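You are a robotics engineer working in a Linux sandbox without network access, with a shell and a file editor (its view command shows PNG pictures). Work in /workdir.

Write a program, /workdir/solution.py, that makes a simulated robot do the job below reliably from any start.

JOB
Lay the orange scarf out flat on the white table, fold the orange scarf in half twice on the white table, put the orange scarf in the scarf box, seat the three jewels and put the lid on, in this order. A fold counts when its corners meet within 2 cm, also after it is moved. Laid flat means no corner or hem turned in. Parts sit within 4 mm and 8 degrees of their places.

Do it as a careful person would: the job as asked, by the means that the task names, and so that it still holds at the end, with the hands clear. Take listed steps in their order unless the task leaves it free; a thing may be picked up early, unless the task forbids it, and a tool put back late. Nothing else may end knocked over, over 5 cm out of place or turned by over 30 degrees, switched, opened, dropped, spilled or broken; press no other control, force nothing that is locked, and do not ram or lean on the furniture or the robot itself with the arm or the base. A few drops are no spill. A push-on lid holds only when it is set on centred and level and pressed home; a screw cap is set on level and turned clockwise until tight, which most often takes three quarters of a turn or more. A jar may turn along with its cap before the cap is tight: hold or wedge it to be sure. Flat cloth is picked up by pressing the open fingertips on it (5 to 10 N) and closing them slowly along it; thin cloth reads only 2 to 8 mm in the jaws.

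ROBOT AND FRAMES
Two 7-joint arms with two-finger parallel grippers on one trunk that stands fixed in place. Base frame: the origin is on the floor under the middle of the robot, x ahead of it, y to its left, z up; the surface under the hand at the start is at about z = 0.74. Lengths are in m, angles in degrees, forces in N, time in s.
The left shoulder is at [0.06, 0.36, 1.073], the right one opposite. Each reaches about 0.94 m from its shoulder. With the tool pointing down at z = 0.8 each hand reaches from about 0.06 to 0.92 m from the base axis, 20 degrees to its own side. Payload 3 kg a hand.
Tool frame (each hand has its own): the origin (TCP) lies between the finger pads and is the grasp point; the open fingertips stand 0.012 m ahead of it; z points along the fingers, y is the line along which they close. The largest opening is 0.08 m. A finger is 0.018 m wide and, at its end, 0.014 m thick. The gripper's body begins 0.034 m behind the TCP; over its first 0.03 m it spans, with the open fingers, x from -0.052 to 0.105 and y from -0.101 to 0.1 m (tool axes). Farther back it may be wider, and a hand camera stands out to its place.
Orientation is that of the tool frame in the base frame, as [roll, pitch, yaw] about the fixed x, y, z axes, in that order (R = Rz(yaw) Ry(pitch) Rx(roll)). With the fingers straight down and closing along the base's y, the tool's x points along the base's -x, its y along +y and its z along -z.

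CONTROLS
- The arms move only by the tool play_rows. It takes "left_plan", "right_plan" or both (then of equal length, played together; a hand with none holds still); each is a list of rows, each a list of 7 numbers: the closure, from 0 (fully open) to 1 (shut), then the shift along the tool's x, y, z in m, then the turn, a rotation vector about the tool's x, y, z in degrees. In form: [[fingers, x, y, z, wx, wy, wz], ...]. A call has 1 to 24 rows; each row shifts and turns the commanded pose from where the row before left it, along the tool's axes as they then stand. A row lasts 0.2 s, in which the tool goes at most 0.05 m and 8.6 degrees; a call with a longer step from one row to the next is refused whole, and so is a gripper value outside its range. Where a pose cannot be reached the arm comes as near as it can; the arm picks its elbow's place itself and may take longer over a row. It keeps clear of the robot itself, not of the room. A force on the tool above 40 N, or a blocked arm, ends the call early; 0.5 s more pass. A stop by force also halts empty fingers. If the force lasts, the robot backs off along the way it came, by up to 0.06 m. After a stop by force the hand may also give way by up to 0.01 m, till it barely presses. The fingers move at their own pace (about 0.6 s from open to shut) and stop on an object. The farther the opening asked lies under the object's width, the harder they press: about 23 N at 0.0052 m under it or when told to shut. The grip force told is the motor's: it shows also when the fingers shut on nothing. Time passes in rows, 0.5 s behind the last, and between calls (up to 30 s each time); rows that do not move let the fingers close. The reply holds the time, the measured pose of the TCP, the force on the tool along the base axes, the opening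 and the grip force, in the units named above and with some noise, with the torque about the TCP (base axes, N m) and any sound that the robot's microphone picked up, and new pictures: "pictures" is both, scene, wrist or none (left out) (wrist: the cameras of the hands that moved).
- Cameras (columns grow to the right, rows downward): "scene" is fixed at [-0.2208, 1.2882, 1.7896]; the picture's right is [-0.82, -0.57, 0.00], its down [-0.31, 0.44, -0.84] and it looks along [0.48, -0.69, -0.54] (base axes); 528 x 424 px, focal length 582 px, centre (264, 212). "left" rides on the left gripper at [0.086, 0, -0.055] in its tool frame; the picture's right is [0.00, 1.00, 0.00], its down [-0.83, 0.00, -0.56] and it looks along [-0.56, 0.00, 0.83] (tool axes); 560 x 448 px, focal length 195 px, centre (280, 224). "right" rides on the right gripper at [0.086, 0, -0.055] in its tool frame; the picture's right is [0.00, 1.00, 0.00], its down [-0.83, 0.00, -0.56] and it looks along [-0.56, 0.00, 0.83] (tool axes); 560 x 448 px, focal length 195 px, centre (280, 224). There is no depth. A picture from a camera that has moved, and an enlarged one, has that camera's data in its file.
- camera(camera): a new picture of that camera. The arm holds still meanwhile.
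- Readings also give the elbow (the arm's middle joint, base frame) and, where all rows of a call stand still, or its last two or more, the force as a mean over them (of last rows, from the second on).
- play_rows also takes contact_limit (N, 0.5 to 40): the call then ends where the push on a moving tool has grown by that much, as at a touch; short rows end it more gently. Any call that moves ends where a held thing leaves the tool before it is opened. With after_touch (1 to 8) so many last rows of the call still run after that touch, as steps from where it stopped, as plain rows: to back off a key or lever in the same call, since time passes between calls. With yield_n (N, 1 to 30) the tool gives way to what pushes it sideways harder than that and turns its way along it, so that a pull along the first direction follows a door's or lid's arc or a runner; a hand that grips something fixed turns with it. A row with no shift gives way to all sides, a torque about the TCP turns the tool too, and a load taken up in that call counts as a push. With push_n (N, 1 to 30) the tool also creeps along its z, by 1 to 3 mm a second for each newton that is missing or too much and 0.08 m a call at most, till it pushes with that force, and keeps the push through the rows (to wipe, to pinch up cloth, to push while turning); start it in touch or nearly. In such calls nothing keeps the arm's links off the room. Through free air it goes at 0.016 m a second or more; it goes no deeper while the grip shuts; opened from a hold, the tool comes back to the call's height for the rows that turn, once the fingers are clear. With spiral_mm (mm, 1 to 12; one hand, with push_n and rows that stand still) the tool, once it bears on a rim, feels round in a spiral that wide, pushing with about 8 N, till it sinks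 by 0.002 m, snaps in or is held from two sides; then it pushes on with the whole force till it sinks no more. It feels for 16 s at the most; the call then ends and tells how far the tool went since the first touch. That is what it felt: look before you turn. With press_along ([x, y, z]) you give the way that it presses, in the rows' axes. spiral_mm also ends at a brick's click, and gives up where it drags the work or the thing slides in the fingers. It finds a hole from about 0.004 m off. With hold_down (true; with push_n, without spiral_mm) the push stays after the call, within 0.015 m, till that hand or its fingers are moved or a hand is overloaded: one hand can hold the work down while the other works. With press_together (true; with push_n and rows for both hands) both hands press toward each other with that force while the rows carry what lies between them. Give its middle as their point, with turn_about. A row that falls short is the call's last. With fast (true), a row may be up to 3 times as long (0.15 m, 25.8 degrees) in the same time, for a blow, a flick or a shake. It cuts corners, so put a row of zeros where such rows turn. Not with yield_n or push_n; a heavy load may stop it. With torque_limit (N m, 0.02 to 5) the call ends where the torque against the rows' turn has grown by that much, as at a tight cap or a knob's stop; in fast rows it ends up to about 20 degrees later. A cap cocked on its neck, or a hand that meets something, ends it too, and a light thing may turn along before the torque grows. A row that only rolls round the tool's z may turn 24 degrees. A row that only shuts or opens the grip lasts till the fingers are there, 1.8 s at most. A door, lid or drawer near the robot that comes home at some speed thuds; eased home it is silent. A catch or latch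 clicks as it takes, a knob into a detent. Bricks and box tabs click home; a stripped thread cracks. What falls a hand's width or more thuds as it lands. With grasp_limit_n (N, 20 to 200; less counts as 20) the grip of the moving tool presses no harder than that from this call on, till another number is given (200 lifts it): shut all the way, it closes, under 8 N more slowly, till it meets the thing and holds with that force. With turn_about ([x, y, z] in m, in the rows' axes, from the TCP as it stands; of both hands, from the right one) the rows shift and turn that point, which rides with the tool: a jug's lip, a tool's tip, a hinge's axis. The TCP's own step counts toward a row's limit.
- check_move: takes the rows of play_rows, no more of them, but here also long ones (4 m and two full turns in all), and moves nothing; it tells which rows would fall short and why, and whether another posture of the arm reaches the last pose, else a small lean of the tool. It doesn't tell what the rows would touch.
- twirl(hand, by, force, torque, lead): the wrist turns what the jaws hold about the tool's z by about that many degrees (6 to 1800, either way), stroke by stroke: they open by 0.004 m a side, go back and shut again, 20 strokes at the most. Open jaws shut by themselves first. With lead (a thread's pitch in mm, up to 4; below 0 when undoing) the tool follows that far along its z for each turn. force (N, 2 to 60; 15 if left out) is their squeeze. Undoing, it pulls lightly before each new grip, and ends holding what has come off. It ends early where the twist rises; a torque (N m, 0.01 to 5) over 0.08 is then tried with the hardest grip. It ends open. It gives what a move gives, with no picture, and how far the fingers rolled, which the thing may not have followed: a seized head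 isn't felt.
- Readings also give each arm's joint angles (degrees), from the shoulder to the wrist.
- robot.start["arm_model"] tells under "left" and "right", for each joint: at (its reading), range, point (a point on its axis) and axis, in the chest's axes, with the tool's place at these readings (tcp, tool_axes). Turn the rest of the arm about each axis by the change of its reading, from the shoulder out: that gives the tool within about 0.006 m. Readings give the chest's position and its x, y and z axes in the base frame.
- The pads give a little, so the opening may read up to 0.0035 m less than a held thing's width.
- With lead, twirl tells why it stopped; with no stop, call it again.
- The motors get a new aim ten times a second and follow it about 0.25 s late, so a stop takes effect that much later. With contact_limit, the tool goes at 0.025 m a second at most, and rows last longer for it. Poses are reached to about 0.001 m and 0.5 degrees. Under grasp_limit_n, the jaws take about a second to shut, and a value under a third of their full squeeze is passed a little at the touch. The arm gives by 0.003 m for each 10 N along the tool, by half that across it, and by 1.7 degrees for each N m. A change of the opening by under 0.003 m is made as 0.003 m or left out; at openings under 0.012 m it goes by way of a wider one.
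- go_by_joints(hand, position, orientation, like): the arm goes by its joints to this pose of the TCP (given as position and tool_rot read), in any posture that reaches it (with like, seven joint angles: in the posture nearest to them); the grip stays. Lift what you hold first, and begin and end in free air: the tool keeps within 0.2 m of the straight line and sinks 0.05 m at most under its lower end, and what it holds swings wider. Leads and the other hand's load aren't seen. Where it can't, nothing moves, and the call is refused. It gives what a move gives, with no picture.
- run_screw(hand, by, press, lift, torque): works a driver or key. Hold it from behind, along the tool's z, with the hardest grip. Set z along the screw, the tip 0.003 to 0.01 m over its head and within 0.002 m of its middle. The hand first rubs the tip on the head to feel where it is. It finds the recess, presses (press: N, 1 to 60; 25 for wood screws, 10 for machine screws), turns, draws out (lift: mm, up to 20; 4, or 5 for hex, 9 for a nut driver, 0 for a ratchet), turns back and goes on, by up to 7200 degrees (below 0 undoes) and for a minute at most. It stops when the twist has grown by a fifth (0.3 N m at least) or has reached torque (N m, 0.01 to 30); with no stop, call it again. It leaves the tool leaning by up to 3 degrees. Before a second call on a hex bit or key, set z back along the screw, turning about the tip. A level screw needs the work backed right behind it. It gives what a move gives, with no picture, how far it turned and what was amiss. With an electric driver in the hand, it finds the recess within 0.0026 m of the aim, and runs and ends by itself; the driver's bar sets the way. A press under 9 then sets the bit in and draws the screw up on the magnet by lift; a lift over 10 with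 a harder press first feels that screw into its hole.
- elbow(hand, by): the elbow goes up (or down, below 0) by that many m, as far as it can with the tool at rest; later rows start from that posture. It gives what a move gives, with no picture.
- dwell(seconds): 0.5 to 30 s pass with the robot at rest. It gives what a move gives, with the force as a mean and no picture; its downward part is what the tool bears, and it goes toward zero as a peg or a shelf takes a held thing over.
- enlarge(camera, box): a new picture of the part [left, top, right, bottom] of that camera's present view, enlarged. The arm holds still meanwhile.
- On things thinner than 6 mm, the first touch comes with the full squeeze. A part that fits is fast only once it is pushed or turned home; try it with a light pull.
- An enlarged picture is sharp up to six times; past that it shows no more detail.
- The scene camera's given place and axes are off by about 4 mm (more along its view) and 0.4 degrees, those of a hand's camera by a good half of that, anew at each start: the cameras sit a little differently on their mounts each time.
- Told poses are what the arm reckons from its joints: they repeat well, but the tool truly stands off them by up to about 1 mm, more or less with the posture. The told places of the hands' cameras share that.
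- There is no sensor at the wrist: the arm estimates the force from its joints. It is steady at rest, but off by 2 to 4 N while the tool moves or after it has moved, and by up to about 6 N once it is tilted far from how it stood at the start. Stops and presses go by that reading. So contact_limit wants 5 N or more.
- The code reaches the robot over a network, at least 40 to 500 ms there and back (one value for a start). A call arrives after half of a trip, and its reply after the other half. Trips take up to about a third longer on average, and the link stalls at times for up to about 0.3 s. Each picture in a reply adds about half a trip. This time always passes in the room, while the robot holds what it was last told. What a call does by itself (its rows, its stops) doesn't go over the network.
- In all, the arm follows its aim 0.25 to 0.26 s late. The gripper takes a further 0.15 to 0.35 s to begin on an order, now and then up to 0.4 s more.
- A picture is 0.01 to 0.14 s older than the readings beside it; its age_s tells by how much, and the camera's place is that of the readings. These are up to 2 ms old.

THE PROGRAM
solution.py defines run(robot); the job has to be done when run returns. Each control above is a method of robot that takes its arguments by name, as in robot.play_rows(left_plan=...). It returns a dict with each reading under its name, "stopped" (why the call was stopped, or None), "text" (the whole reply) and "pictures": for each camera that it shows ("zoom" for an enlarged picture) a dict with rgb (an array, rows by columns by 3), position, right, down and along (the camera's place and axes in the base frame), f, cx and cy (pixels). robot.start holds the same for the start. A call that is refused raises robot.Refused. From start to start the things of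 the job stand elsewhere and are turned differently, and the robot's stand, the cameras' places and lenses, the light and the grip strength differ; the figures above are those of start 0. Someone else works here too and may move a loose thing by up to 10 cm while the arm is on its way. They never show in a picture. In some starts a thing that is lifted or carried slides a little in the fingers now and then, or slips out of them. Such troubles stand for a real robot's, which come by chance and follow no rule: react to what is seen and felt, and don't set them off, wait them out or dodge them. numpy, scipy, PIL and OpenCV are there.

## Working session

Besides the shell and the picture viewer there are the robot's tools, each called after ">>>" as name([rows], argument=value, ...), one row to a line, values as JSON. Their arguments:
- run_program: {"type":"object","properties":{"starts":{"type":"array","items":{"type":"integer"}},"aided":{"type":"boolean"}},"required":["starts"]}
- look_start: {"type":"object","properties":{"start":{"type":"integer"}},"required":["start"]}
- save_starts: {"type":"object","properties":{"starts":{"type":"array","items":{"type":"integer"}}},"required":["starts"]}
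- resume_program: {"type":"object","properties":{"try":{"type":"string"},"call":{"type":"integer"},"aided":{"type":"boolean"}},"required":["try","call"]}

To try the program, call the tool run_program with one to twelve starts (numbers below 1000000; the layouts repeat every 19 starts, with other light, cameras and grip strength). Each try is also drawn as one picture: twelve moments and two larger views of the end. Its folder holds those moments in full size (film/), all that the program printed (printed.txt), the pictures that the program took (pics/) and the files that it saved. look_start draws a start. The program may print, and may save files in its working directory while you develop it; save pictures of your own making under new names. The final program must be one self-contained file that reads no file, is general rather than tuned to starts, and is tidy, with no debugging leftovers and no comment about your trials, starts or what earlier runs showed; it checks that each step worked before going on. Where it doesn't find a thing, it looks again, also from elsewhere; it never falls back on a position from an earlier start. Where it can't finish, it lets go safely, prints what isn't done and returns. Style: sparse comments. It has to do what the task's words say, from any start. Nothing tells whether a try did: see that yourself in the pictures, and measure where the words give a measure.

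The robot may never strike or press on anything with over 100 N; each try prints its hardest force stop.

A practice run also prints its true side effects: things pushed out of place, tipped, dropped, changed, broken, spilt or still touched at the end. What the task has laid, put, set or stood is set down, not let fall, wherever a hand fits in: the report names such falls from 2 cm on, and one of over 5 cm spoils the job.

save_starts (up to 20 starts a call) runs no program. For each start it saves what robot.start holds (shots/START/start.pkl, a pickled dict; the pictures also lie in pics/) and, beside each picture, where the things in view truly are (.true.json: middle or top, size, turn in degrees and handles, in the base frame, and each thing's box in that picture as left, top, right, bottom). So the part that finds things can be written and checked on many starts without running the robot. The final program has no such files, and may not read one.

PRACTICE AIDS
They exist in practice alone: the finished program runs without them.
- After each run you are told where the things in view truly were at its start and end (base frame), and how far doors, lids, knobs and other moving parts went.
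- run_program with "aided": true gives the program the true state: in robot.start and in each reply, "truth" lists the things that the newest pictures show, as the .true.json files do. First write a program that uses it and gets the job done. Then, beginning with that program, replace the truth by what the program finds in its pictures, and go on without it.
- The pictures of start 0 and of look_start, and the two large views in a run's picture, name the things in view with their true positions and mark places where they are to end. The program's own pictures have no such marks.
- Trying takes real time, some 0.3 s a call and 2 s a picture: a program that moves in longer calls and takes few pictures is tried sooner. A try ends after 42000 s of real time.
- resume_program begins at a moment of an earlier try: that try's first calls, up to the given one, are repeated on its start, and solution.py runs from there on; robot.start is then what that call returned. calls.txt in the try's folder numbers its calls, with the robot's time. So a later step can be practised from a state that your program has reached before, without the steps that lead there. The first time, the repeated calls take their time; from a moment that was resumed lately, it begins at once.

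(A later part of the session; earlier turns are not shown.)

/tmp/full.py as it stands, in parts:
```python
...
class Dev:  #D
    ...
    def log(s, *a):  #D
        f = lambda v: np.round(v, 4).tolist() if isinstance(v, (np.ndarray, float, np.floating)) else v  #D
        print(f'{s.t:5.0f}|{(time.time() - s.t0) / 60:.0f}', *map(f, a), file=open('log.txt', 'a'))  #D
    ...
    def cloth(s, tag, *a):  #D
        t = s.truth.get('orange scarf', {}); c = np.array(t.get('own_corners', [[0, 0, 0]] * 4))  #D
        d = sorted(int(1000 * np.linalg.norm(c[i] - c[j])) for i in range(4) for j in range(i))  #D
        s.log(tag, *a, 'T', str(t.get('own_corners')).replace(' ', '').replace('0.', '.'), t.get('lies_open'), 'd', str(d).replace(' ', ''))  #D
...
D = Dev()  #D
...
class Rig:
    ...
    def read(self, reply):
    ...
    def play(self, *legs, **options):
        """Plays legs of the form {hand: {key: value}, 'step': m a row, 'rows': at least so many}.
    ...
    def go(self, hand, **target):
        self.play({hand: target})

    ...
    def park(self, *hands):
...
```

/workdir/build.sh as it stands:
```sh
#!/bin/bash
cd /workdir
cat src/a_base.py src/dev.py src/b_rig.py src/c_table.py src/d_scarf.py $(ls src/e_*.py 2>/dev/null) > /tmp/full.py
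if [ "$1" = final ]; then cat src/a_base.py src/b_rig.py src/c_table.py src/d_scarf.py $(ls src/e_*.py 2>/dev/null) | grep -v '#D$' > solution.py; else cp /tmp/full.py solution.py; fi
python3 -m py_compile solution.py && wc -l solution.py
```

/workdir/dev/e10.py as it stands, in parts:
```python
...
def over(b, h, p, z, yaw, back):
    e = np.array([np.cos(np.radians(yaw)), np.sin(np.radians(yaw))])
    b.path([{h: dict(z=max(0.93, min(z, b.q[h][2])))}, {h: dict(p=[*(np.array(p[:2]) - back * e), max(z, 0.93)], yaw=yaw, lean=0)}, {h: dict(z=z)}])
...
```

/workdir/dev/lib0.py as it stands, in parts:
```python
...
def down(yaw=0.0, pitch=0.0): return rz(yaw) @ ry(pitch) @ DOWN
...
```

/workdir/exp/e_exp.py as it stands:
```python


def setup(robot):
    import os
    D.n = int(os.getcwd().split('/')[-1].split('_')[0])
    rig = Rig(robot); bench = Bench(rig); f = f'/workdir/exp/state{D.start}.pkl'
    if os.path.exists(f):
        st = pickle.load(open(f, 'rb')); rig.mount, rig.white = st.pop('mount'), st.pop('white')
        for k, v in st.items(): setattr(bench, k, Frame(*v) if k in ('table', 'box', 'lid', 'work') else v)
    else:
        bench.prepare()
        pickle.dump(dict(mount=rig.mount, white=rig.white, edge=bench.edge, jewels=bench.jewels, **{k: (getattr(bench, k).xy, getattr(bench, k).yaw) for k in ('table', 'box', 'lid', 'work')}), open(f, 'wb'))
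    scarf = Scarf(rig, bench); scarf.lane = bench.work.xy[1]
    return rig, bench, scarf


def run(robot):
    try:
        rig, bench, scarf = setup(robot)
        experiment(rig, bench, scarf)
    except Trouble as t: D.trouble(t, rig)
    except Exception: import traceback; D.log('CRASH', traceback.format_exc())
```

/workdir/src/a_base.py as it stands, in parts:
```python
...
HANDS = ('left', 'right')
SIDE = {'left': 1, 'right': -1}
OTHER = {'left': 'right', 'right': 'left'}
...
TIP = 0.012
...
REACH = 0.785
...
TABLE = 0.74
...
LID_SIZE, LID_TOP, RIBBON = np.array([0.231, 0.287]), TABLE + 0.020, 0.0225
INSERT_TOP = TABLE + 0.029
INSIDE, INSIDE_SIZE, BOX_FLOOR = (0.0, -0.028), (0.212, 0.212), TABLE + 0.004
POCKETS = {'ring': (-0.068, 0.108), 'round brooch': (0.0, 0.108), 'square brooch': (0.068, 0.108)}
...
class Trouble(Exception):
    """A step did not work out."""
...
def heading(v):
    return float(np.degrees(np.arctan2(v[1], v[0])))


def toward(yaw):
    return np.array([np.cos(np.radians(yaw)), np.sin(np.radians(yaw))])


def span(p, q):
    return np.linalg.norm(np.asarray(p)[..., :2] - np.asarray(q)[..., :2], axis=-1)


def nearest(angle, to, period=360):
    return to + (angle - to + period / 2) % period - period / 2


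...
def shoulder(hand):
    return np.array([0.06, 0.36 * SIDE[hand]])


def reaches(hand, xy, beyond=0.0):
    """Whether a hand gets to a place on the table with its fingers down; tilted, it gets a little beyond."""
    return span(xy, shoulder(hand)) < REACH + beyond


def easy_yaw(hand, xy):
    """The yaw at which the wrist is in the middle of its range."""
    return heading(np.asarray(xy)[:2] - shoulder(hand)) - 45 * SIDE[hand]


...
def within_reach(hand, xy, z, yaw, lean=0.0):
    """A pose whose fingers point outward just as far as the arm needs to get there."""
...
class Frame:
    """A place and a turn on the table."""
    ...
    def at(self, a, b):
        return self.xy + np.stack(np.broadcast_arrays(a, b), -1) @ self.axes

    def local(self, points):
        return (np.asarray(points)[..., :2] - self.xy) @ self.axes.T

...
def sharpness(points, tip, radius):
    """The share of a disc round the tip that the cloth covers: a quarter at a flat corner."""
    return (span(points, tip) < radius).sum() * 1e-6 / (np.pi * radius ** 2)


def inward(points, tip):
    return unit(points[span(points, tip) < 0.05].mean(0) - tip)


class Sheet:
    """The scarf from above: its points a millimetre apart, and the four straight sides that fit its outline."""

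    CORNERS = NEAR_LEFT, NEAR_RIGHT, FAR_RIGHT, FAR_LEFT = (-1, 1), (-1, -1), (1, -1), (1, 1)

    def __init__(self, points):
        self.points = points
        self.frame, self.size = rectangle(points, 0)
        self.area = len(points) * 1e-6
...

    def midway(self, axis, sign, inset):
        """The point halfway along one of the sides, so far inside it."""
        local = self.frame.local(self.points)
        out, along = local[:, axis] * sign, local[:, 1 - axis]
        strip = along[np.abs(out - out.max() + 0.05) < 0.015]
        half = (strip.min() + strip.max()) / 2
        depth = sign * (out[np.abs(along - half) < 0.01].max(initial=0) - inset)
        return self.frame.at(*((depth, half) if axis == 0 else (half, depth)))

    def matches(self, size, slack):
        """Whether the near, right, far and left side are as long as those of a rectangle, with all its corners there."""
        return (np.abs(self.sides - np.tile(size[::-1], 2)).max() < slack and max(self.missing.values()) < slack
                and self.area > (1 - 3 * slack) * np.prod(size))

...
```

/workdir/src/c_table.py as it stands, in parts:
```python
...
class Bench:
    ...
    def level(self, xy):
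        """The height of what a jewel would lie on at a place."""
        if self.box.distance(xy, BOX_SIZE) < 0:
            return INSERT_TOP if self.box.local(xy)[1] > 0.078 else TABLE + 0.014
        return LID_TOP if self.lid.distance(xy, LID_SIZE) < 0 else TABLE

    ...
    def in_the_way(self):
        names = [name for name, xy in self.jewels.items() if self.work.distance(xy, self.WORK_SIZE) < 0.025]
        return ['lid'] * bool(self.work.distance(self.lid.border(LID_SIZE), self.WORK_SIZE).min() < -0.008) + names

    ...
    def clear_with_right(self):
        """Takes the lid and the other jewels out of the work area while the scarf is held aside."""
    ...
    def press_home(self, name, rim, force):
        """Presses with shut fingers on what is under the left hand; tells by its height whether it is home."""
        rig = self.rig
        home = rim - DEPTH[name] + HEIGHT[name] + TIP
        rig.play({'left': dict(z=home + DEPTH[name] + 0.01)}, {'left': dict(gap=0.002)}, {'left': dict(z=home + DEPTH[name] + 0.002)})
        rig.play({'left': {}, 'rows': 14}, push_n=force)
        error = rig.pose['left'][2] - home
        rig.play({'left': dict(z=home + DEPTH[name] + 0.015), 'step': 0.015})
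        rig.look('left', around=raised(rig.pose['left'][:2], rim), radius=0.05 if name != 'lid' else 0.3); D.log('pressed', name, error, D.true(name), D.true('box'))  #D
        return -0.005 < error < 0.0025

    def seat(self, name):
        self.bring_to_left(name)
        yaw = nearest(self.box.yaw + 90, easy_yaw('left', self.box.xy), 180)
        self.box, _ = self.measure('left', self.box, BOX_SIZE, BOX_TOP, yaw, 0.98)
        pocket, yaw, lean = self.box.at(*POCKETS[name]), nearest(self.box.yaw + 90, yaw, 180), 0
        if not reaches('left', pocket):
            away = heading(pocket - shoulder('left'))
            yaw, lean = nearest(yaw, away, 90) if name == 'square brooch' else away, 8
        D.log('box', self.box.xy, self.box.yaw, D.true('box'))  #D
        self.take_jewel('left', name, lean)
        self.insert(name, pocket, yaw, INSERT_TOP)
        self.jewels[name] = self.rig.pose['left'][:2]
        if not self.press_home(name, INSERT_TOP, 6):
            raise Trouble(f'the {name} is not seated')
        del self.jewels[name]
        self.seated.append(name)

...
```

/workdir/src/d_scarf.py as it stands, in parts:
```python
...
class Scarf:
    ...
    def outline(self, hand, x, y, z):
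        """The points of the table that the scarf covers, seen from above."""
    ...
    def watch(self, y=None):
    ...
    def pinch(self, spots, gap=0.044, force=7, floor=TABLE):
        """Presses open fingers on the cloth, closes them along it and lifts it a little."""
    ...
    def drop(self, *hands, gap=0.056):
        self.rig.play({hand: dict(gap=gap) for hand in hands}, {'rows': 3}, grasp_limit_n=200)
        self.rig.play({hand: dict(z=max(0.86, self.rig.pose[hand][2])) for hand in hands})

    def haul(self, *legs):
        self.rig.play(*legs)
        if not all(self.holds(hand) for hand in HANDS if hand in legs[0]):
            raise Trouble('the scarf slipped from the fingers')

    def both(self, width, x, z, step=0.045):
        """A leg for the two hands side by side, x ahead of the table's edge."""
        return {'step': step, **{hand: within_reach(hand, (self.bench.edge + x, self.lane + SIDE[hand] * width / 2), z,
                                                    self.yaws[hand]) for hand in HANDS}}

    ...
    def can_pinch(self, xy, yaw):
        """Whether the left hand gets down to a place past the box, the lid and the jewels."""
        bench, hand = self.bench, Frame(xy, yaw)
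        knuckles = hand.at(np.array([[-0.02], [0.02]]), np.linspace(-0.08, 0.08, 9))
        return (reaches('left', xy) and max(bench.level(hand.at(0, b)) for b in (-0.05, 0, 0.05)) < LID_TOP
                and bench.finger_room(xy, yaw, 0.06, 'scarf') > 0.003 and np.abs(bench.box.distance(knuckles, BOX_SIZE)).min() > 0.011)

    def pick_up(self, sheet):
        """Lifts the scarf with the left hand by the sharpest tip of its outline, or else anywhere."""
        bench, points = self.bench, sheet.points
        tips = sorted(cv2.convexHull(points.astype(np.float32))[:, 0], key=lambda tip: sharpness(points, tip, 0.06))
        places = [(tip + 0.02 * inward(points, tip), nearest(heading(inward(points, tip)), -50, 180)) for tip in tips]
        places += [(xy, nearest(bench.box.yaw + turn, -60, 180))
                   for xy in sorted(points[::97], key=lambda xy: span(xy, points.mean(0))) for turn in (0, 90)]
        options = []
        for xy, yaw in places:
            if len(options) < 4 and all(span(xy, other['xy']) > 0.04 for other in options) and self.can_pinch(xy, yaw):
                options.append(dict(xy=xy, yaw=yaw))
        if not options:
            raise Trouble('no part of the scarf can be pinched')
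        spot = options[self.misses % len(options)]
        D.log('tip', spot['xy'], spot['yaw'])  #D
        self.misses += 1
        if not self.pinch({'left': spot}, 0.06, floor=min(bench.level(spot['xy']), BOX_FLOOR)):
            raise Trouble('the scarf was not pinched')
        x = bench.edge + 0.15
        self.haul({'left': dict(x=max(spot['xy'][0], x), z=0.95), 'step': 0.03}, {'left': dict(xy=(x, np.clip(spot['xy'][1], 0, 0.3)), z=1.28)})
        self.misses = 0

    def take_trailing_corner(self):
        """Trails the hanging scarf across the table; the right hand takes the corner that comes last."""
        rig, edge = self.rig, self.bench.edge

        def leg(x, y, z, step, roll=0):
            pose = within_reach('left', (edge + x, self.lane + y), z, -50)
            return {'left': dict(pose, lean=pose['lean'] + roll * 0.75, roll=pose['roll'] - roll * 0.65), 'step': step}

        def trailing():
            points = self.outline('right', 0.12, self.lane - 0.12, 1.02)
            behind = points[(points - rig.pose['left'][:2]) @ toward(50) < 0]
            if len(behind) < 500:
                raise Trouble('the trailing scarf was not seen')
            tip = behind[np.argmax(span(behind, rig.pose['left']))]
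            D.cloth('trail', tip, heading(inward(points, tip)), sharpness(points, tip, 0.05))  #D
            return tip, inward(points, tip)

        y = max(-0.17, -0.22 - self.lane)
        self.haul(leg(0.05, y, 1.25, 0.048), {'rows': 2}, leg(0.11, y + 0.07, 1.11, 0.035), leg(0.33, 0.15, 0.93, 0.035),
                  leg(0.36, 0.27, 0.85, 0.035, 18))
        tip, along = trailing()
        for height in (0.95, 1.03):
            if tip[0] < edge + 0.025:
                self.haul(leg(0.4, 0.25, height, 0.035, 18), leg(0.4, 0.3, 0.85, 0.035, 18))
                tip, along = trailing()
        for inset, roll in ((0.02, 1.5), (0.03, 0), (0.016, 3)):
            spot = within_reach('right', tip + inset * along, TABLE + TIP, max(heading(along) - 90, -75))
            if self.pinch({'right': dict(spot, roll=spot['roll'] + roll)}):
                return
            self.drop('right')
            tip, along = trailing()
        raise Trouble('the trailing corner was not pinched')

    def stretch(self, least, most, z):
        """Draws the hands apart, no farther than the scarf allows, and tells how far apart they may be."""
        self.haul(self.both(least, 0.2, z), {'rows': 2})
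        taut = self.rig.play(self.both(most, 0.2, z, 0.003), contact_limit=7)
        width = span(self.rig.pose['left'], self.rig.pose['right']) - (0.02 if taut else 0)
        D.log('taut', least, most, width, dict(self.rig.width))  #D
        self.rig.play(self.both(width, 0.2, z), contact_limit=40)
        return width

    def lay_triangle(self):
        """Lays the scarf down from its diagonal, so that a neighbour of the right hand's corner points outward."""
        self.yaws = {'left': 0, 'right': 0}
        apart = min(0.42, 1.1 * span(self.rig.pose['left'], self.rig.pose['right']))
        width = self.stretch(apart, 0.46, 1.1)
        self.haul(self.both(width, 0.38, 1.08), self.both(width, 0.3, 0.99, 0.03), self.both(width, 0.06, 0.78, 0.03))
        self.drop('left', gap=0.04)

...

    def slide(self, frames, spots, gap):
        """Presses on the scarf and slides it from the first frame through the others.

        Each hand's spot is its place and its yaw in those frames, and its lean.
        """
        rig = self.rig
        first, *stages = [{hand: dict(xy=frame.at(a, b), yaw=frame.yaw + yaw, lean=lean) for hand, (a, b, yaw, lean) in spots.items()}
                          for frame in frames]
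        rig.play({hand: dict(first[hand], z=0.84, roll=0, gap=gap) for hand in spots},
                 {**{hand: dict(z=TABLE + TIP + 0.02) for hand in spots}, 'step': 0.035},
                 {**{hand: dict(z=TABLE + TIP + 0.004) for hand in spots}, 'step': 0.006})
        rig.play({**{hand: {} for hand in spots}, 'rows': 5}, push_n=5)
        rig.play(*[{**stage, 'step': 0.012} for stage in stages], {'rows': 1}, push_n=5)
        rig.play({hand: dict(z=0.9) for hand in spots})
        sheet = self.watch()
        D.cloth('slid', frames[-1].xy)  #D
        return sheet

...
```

```bash
cd /workdir; python3 - <<'E'
import re
p='src/d_scarf.py'; s=open(p).read()
def rep(a,b):
    global s
    assert s.count(a)==1,(s.count(a),a)
    s=s.replace(a,b)
def block(start,end,new):
    global s
    i=s.index(start); j=s.index(end,i); s=s[:i]+new+s[j:]

rep("""        return (reaches('left', xy) and max(bench.level(hand.at(0, b)) for b in (-0.05, 0, 0.05)) < LID_TOP
                and bench.finger_room""","""        return (reaches('left', xy) and max(bench.level(hand.at(0, b)) for b in (-0.05, 0, 0.05)) < LID_TOP
                and hand.at(0, np.array([-0.035, 0.035]))[:, 0].min() > bench.edge
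                and bench.finger_room""")
block("        if not self.pinch({'left': spot}, 0.06, floor","    def stretch(", '''        if not self.pinch({'left': spot}, 0.06, floor=min(bench.level(spot['xy']), BOX_FLOOR)):
            raise Trouble('the scarf was not pinched')
        if self.rig.width['left'] > 0.0055:
            raise Trouble('the pinch is too thick to be safe')
        x, y = spot['xy']
        self.haul({'left': dict(xy=(max(x, bench.edge + 0.15), max(y, -0.15)), z=0.95), 'step': 0.03},
                  {'left': dict(xy=(bench.edge + 0.15, np.clip(y, 0, 0.3)), z=1.28)})
        self.misses = 0

    def take_trailing_hem(self):
        """Draws the hanging scarf over the table's edge; the right hand takes a hem near the corner that comes last.

        Held beside its diagonal, the scarf then hangs with its two other corners well apart.
        """
        rig, edge = self.rig, self.bench.edge

        def leg(x, y, z, step, roll=0):
            pose = within_reach('left', (edge + x, self.lane + y), z, -50)
            return {'left': dict(pose, lean=pose['lean'] + roll * 0.75, roll=pose['roll'] - roll * 0.65), 'step': step}

        def trailing():
            points = self.outline('right', 0.12, self.lane - 0.12, 1.02)
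            behind = points[(points - rig.pose['left'][:2]) @ toward(50) < 0]
            if len(behind) < 500:
                raise Trouble('the trailing scarf was not seen')
            tip = behind[np.argmax(span(behind, rig.pose['left']))]
            D.cloth('trail', tip, heading(inward(points, tip)), sharpness(points, tip, 0.05))  #D
            return points, Frame(tip, heading(rig.pose['left'][:2] - tip))

        self.haul(leg(0.06, -0.05, 1.27, 0.048), {'rows': 2})
        self.haul(leg(-0.05, -0.08, 1.25, 0.04), leg(-0.05, -0.15, 1.02, 0.048), leg(0.33, 0.1, 0.94, 0.035), leg(0.36, 0.27, 0.85, 0.035, 18))
        points, tip = trailing()
        for height in (0.95, 1.03):
            if tip.xy[0] < edge + 0.015:
                self.haul(leg(0.4, 0.25, height, 0.035, 18), leg(0.4, 0.3, 0.85, 0.035, 18))
                points, tip = trailing()
        for along, inset in ((0.062, 0.013), (0.05, 0.018), (0.035, 0.022)):
            side = max((-1, 1), key=lambda side: min(flare(points, tip, side, radius) for radius in (along - 0.02, along + 0.02)))
            hem = Frame(tip.xy, tip.yaw + side * flare(points, tip, side, along))
            spot = within_reach('right', hem.at(along, -side * inset), TABLE + TIP, hem.yaw - side * 90)
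            D.log('hem', side, hem.yaw, [[round(flare(points, tip, s, r)) for r in (0.025, 0.042, 0.062, 0.082)] for s in (-1, 1)], spot['xy'])  #D
            if self.pinch({'right': spot}):
                return spot['yaw'] + 90 - tip.yaw
            self.drop('right')
            points, tip = trailing()
        raise Trouble('the trailing hem was not pinched')

''')
block("    def lay_triangle(self):","    def slide(self", '''    def lay_triangle(self, right_yaw):
        """Lays the scarf down from the line between the hands, so that a corner points outward."""
        self.yaws = {'left': 0, 'right': right_yaw}
        apart = np.clip(1.1 * span(self.rig.pose['left'], self.rig.pose['right']), 0.24, 0.39)
        width = self.stretch(apart, 0.44, 1.1)
        self.haul(self.both(width, 0.38, 1.08), self.both(width, 0.3, 0.99, 0.03), self.both(width, 0.06, 0.78, 0.03))
        self.drop('left', gap=0.04)

    def take_apex(self):
        """Pinches the corner at the triangle's tip with the left hand; tells how far it is from the right hand."""
        for lean, inset in ((12, 0.015), (8, 0.026), (15, 0.02)):
            points = self.outline('left', 0.17, self.lane + 0.1, 1.1)
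            apex, held = points[np.argmax(points[:, 0])], self.rig.pose['right'][:2]
            hem = (heading(apex - held) + heading(-inward(points, apex)) + 50) / 2
            D.cloth('apex', apex, hem, span(apex, held), heading(inward(points, apex)), sharpness(points, apex, 0.05))  #D
            if span(apex, held) < 0.21:
                break
            spot = within_reach('left', Frame(apex, hem).at(-inset, inset - 0.003), TABLE + TIP, hem - 90, lean)
            if self.pinch({'left': spot}) and self.rig.width['left'] < 0.004:
                return span(apex, held)
            self.drop('left')
        raise Trouble('the second corner was not pinched')

    def open_out(self, sheet):
        """Gets the two ends of a hem of the crumpled scarf into the hands and draws it over the edge onto the table."""
        bench = self.bench
        self.pick_up(sheet)
        if len(bench.jewels) < len(POCKETS) or bench.in_the_way():
            self.haul({'left': dict(xy=(bench.edge + 0.17, 0.45), z=1.36)})
            bench.clear_with_right()
        self.lay_triangle(self.take_trailing_hem())
        apart = self.take_apex()
        self.yaws = {'left': 0, 'right': 90}
        width = self.stretch(np.clip(apart - 0.05, 0.2, 0.26), 0.29, 1.14)
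        self.haul(self.both(width, -0.03, 1.12), self.both(width, -0.03, 0.95),
                  self.both(width, 0.17, 0.79, 0.03), self.both(width, 0.355, 0.78, 0.03))
        self.drop(*HANDS)

    def wipe(self, corners, height, starts=((0.07, 0),)):
        """Wipes the curl out of corners from within, with shut fingers that glide just above the cloth.

        Each hand's corner is a frame that points outward.
        """
        def leg(back, aside, lift, step):
            return {'step': step, **{hand: dict(xy=corner.at(-back, aside), z=height + TIP + lift, lean=0, roll=0, gap=0.004,
                                                yaw=nearest(corner.yaw, easy_yaw(hand, corner.xy) + 55 * SIDE[hand], 180))
                                     for hand, corner in corners.items()}}

        legs = [leg(*starts[0], 0.12, 0.048)]
        for back, aside in starts:
            end = 0.005 + abs(aside) / 10, -aside / 10
            legs += [leg(back, aside, 0.03, 0.04), leg(back, aside, 0, 0.01), leg(*end, 0, 0.01), {'rows': 1}, leg(*end, 0.03, 0.03)]
        self.rig.play(*legs, leg(0.05, 0, 0.12, 0.048))

    def smooth(self, sheet, keys, layers=1):
        """Wipes these corners of the scarf on the table, those of a single layer along their hems too."""
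        starts = ((0.088, 0.068), (0.088, -0.068), (0.07, 0)) if layers == 1 else ((0.07, 0),)
        for pair in ((Sheet.NEAR_LEFT, Sheet.FAR_RIGHT), (Sheet.FAR_LEFT, Sheet.NEAR_RIGHT)):
            corners = {hand: sheet.pointing(key) for hand, key in zip(HANDS, pair) if key in keys}
            for hand, corner in corners.items():
                corner.xy = drawn_in(hand, corner.xy)
            if corners:
                self.wipe(corners, TABLE + 0.002 + 0.0014 * layers, starts)
        sheet = self.watch()
        D.cloth('smoothed', len(keys), layers)  #D
        return sheet

''')
rep("""'rows': 5}, push_n=5)""","""'rows': 6}, push_n=8)""")
rep("""{'rows': 1}, push_n=5)""","""{'rows': 1}, push_n=8)""")
open(p,'w').write(s)

p='src/a_base.py'; s=open(p).read()
rep('''def easy_yaw(''','''def drawn_in(hand, xy):
    """The place itself, or the nearest one that a hand gets to with its fingers down."""
    return shoulder(hand) + (xy - shoulder(hand)) * min(1, REACH / span(xy, shoulder(hand)))


def easy_yaw(''')
rep('''class Sheet:''','''def flare(points, tip, side, radius):
    """The angle between a frame at a tip of the cloth and its outline on one side, so far from the tip."""
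    ring = tip.local(points[np.abs(span(points, tip.xy) - radius) < 0.002])
    return np.degrees(np.arctan2(side * ring[:, 1], ring[:, 0])).max(initial=0)


class Sheet:''')
block("    def midway(","    def matches(",'''    def pointing(self, key):
        """A frame at a corner that points outward along its bisector."""
        return Frame(self.corner[key], self.frame.yaw + heading(key))

''')
open(p,'w').write(s)

p='src/c_table.py'; s=open(p).read()
rep("-0.005 < error < 0.0025","-0.005 < error < 0.0035")
rep("{'left': {}, 'rows': 14}, push_n=force","{'left': {}, 'rows': 16}, push_n=force")
rep("self.press_home(name, INSERT_TOP, 6)","self.press_home(name, INSERT_TOP, 8)")
open(p,'w').write(s)
E
grep -n midway src/*.py; cat exp/e_exp.py > src/e_exp.py; cat >> src/e_exp.py <<'E'


def experiment(rig, bench, scarf):
    sheet = scarf.watch()
    # curl the near corners: pinch, carry inward, let go
    for hand, key, moves in (('left', Sheet.NEAR_LEFT, (0.05,)), ('right', Sheet.NEAR_RIGHT, (0.03, 0.03))):
        for i, move in enumerate(moves):
            tip = sheet.tip[key]; along = inward(sheet.points, tip)
            way = heading(along) + (0, 45)[i]
            yaw = nearest(way - 90, easy_yaw(hand, tip) + 20 * SIDE[hand], 180)
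            rig.park(OTHER[hand])
            if scarf.pinch({hand: dict(xy=tip + 0.024 * along, yaw=yaw, lean=0, roll=0)}):
                rig.play({hand: dict(xy=rig.pose[hand][:2] + move * along), 'step': 0.01}, {hand: dict(z=0.757), 'step': 0.01})
            scarf.drop(hand, gap=0.03)
            sheet = scarf.watch()
    D.cloth('exp curled')
    sheet = scarf.smooth(sheet, Sheet.CORNERS)
    sheet = scarf.smooth(sheet, Sheet.CORNERS)
E
./build.sh
```

```text
1550 solution.py
```

>>> resume_program(try="034_start70", call=117, aided=true)

```text
start 70: the program ran to its end; ended at 433 s after 53 calls; force stops 0; side effects: none; picture: runs/043_start70/film.png
truly, at the start (base frame, m): orange scarf middle [0.664, -0.002, 0.761], its own corners [[0.662, 0.105, 0.741], [0.753, 0.035, 0.741], [0.572, -0.147, 0.741], [0.681, 0.059, 0.8]], 21% lying open; white table top [0.685, 0.04, 0.74], turned 0.0 degrees; scarf box inside top [0.714, 0.354, 0.744], turned 110.0 degrees; scarf box middle [0.704, 0.38, 0.763], turned 20.0 degrees; scarf box lid middle [0.723, -0.319, 0.761], turned -142.0 degrees; scarf ring middle [0.47, -0.285, 0.752], turned 46.0 degrees; round brooch middle [0.471, 0.092, 0.749], turned 144.0 degrees; square brooch middle [0.495, -0.361, 0.749], turned -63.0 degrees
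truly, at the end (base frame, m): orange scarf middle [0.568, -0.093, 0.739], its own corners [[0.791, -0.18, 0.741], [0.493, -0.245, 0.769], [0.409, -0.014, 0.665], [0.653, 0.137, 0.741]], 87% lying open; white table top [0.685, 0.04, 0.74], turned 0.0 degrees; scarf box inside top [0.714, 0.354, 0.744], turned 110.0 degrees; scarf box middle [0.704, 0.38, 0.763], turned 20.0 degrees; scarf box lid middle [0.723, -0.366, 0.761], turned -90.0 degrees; scarf ring middle [0.47, -0.286, 0.752], turned 44.0 degrees; round brooch middle [0.499, 0.518, 0.749], turned 144.0 degrees; square brooch middle [0.495, -0.361, 0.749], turned -63.0 degrees
```

```bash
cd /workdir; python3 dev/s.py 043 70 'TEXT|watch|pinched|TROUB|CRASH|K' 200; python3 dev/rect.py 043 70 ' watch ' cols=3 w=520 r=.28
```

```text
== 70
272|0 watch 1.015 sides [351,352,352,351] miss [0,6,13,5] 0 T [[.792,-.178,.741],[.443,-.181,.741],[.442,.168,.743],[.794,.162,.741]] .99 d [340,349,349,352,490,492]
285|2 pinched {L: .0} T [[.785,-.17,.741],[.44,-.176,.741],[.444,.165,.742],[.784,.167,.742]] .97 d [337,340,341,345,478,485]
292|2 watch .999 sides [353,349,348,352] miss [12,7,12,6] 0 T [[.785,-.17,.741],[.44,-.176,.741],[.444,.165,.742],[.784,.167,.742]] .97 d [337,340,341,345,478,485]
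311|5 pinched {R: .002} T [[.774,-.181,.741],[.456,-.16,.754],[.431,.154,.742],[.774,.16,.741]] .96 d [315,318,340,343,451,479]
324|7 watch .971 sides [351,352,352,352] miss [9,71,14,4] 0 T [[.774,-.181,.741],[.487,-.13,.758],[.43,.154,.742],[.774,.16,.741]] .94 d [290,291,340,344,408,480]
345|9 pinched {R: .0024} T [[.769,-.186,.741],[.489,-.15,.775],[.425,.145,.742],[.769,.157,.741]] .92 d [284,303,343,344,416,477]
358|11 watch .941 sides [329,351,368,348] miss [7,65,25,6] 0 T [[.77,-.186,.741],[.513,-.1,.764],[.425,.145,.742],[.769,.157,.741]] .92 d [261,271,343,344,363,478]
396|16 watch .912 sides [342,368,362,289] miss [0,61,24,4] 14 T [[.789,-.182,.741],[.496,-.177,.767],[.401,.063,.7],[.711,.149,.742]] .92 d [266,294,324,340,391,460]
432|21 watch .865 sides [323,393,366,259] miss [2,35,23,5] 23 T [[.791,-.18,.741],[.493,-.245,.769],[.409,-.014,.665],[.653,.137,.741]] .87 d [266,296,306,345,415,423]
```

View /workdir/pics/a.png

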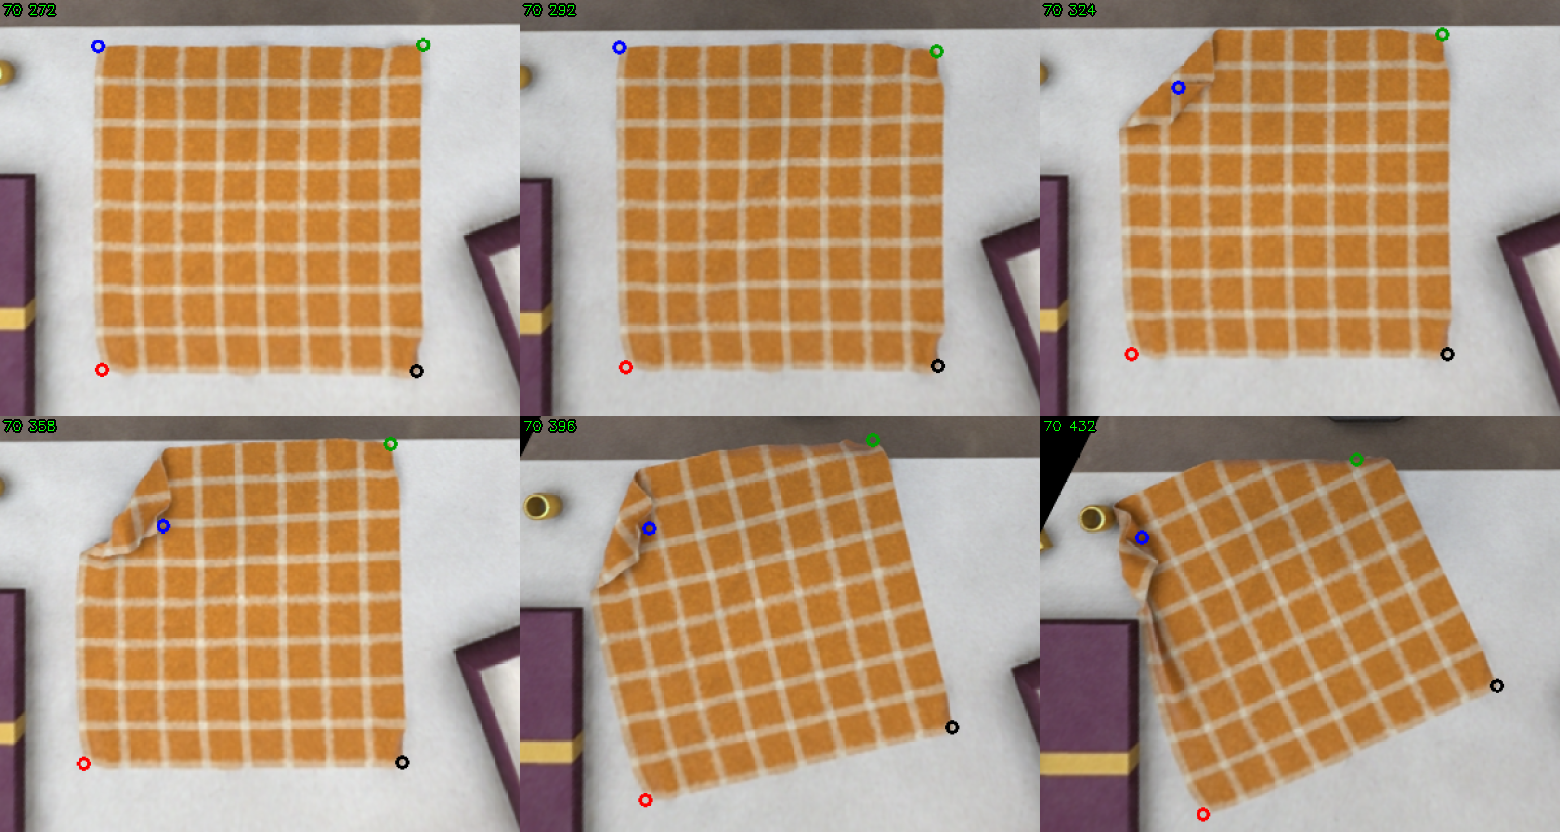

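```bash
cd /workdir; python3 - <<'E'
p='src/d_scarf.py'; s=open(p).read()
def block(start,end,new):
    global s
    i=s.index(start); j=s.index(end,i); s=s[:i]+new+s[j:]
block("    def wipe(self","    def slide(self",'''    def over(self, hand, corner, back, aside, z, step):
        """A leg that takes the shut fingertips to a place inside a corner, given as a frame that points outward."""
        yaw = nearest(corner.yaw, easy_yaw(hand, corner.xy) + 55 * SIDE[hand], 180)
        return {hand: dict(xy=drawn_in(hand, corner.at(-back, aside)), z=z + TIP, yaw=yaw, lean=0, roll=0, gap=0.004), 'step': step}

    def wipe(self, hand, corner, z, starts=((0.06, 0),)):
        """Wipes the curl out of a corner from within, with fingertips that glide just above the cloth."""
        legs = []
        for back, aside in starts:
            end = 0.005 + abs(aside) / 10, -aside / 10
            legs += [self.over(hand, corner, back, aside, z + 0.035, 0.045), self.over(hand, corner, back, aside, z, 0.012),
                     self.over(hand, corner, *end, z, 0.01), {'rows': 1}, self.over(hand, corner, *end, z + 0.035, 0.035)]
        self.rig.play(*legs)

    def smooth(self, sheet, keys):
        """Wipes these corners of the spread scarf with one hand while the other holds it down."""
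        for pair in ((Sheet.NEAR_LEFT, Sheet.FAR_RIGHT), (Sheet.FAR_LEFT, Sheet.NEAR_RIGHT)):
            corners = {hand: sheet.pointing(key) for hand, key in zip(HANDS, pair)}
            hands = [hand for hand, key in zip(HANDS, pair) if key in keys]
            if not hands:
                continue
            above = {**self.over('left', corners['left'], 0.11, 0, 0.86, 0.048), **self.over('right', corners['right'], 0.11, 0, 0.86, 0.048)}
            self.rig.play(above)
            for hand in hands:
                other = OTHER[hand]
                self.rig.play(self.over(other, corners[other], 0.11, 0, TABLE + 0.015, 0.035), self.over(other, corners[other], 0.11, 0, TABLE, 0.005))
                self.wipe(hand, corners[hand], TABLE + 0.003, ((0.07, 0), (0.088, 0.068), (0.088, -0.068)))
                D.cloth('wiped', hand, D.last.get(other + '_contact_force'))  #D
                self.rig.go(other, z=TABLE + 0.05)
            self.rig.play(above)
        sheet = self.watch()
        D.cloth('smoothed', len(keys))  #D
        return sheet

''')
open(p,'w').write(s)
p='src/e_exp.py'; s=open(p).read()
s=s.replace("(('left', Sheet.NEAR_LEFT, (0.05,)), ('right', Sheet.NEAR_RIGHT, (0.03, 0.03)))","(('right', Sheet.NEAR_RIGHT, (0.012, 0.012)),)")
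s=s.replace("""    sheet = scarf.smooth(sheet, Sheet.CORNERS)
    sheet = scarf.smooth(sheet, Sheet.CORNERS)""","""    sheet = scarf.smooth(sheet, Sheet.CORNERS)
    sheet = scarf.smooth(sheet, [Sheet.NEAR_RIGHT])""")
open(p,'w').write(s)
E
./build.sh
```

```text
1555 solution.py
```

>>> resume_program(try="034_start70", call=117, aided=true)

```text
start 70: the program ran to its end; ended at 375 s after 39 calls; force stops 1, the hardest at 46 N; side effects: none; picture: runs/044_start70/film.png
truly, at the start (base frame, m): orange scarf middle [0.664, -0.002, 0.761], its own corners [[0.662, 0.105, 0.741], [0.753, 0.035, 0.741], [0.572, -0.147, 0.741], [0.681, 0.059, 0.8]], 21% lying open; white table top [0.685, 0.04, 0.74], turned 0.0 degrees; scarf box inside top [0.714, 0.354, 0.744], turned 110.0 degrees; scarf box middle [0.704, 0.38, 0.763], turned 20.0 degrees; scarf box lid middle [0.723, -0.319, 0.761], turned -142.0 degrees; scarf ring middle [0.47, -0.285, 0.752], turned 46.0 degrees; round brooch middle [0.471, 0.092, 0.749], turned 144.0 degrees; square brooch middle [0.495, -0.361, 0.749], turned -63.0 degrees
truly, at the end (base frame, m): orange scarf middle [0.602, -0.03, 0.741], its own corners [[0.784, -0.201, 0.741], [0.446, -0.179, 0.741], [0.418, 0.144, 0.743], [0.771, 0.145, 0.741]], 97% lying open; white table top [0.685, 0.04, 0.74], turned 0.0 degrees; scarf box inside top [0.714, 0.354, 0.744], turned 110.0 degrees; scarf box middle [0.704, 0.38, 0.763], turned 20.0 degrees; scarf box lid middle [0.723, -0.366, 0.761], turned -90.0 degrees; scarf ring middle [0.47, -0.285, 0.752], turned 46.0 degrees; round brooch middle [0.499, 0.518, 0.749], turned 144.0 degrees; square brooch middle [0.495, -0.361, 0.749], turned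 -63.0 degrees
```

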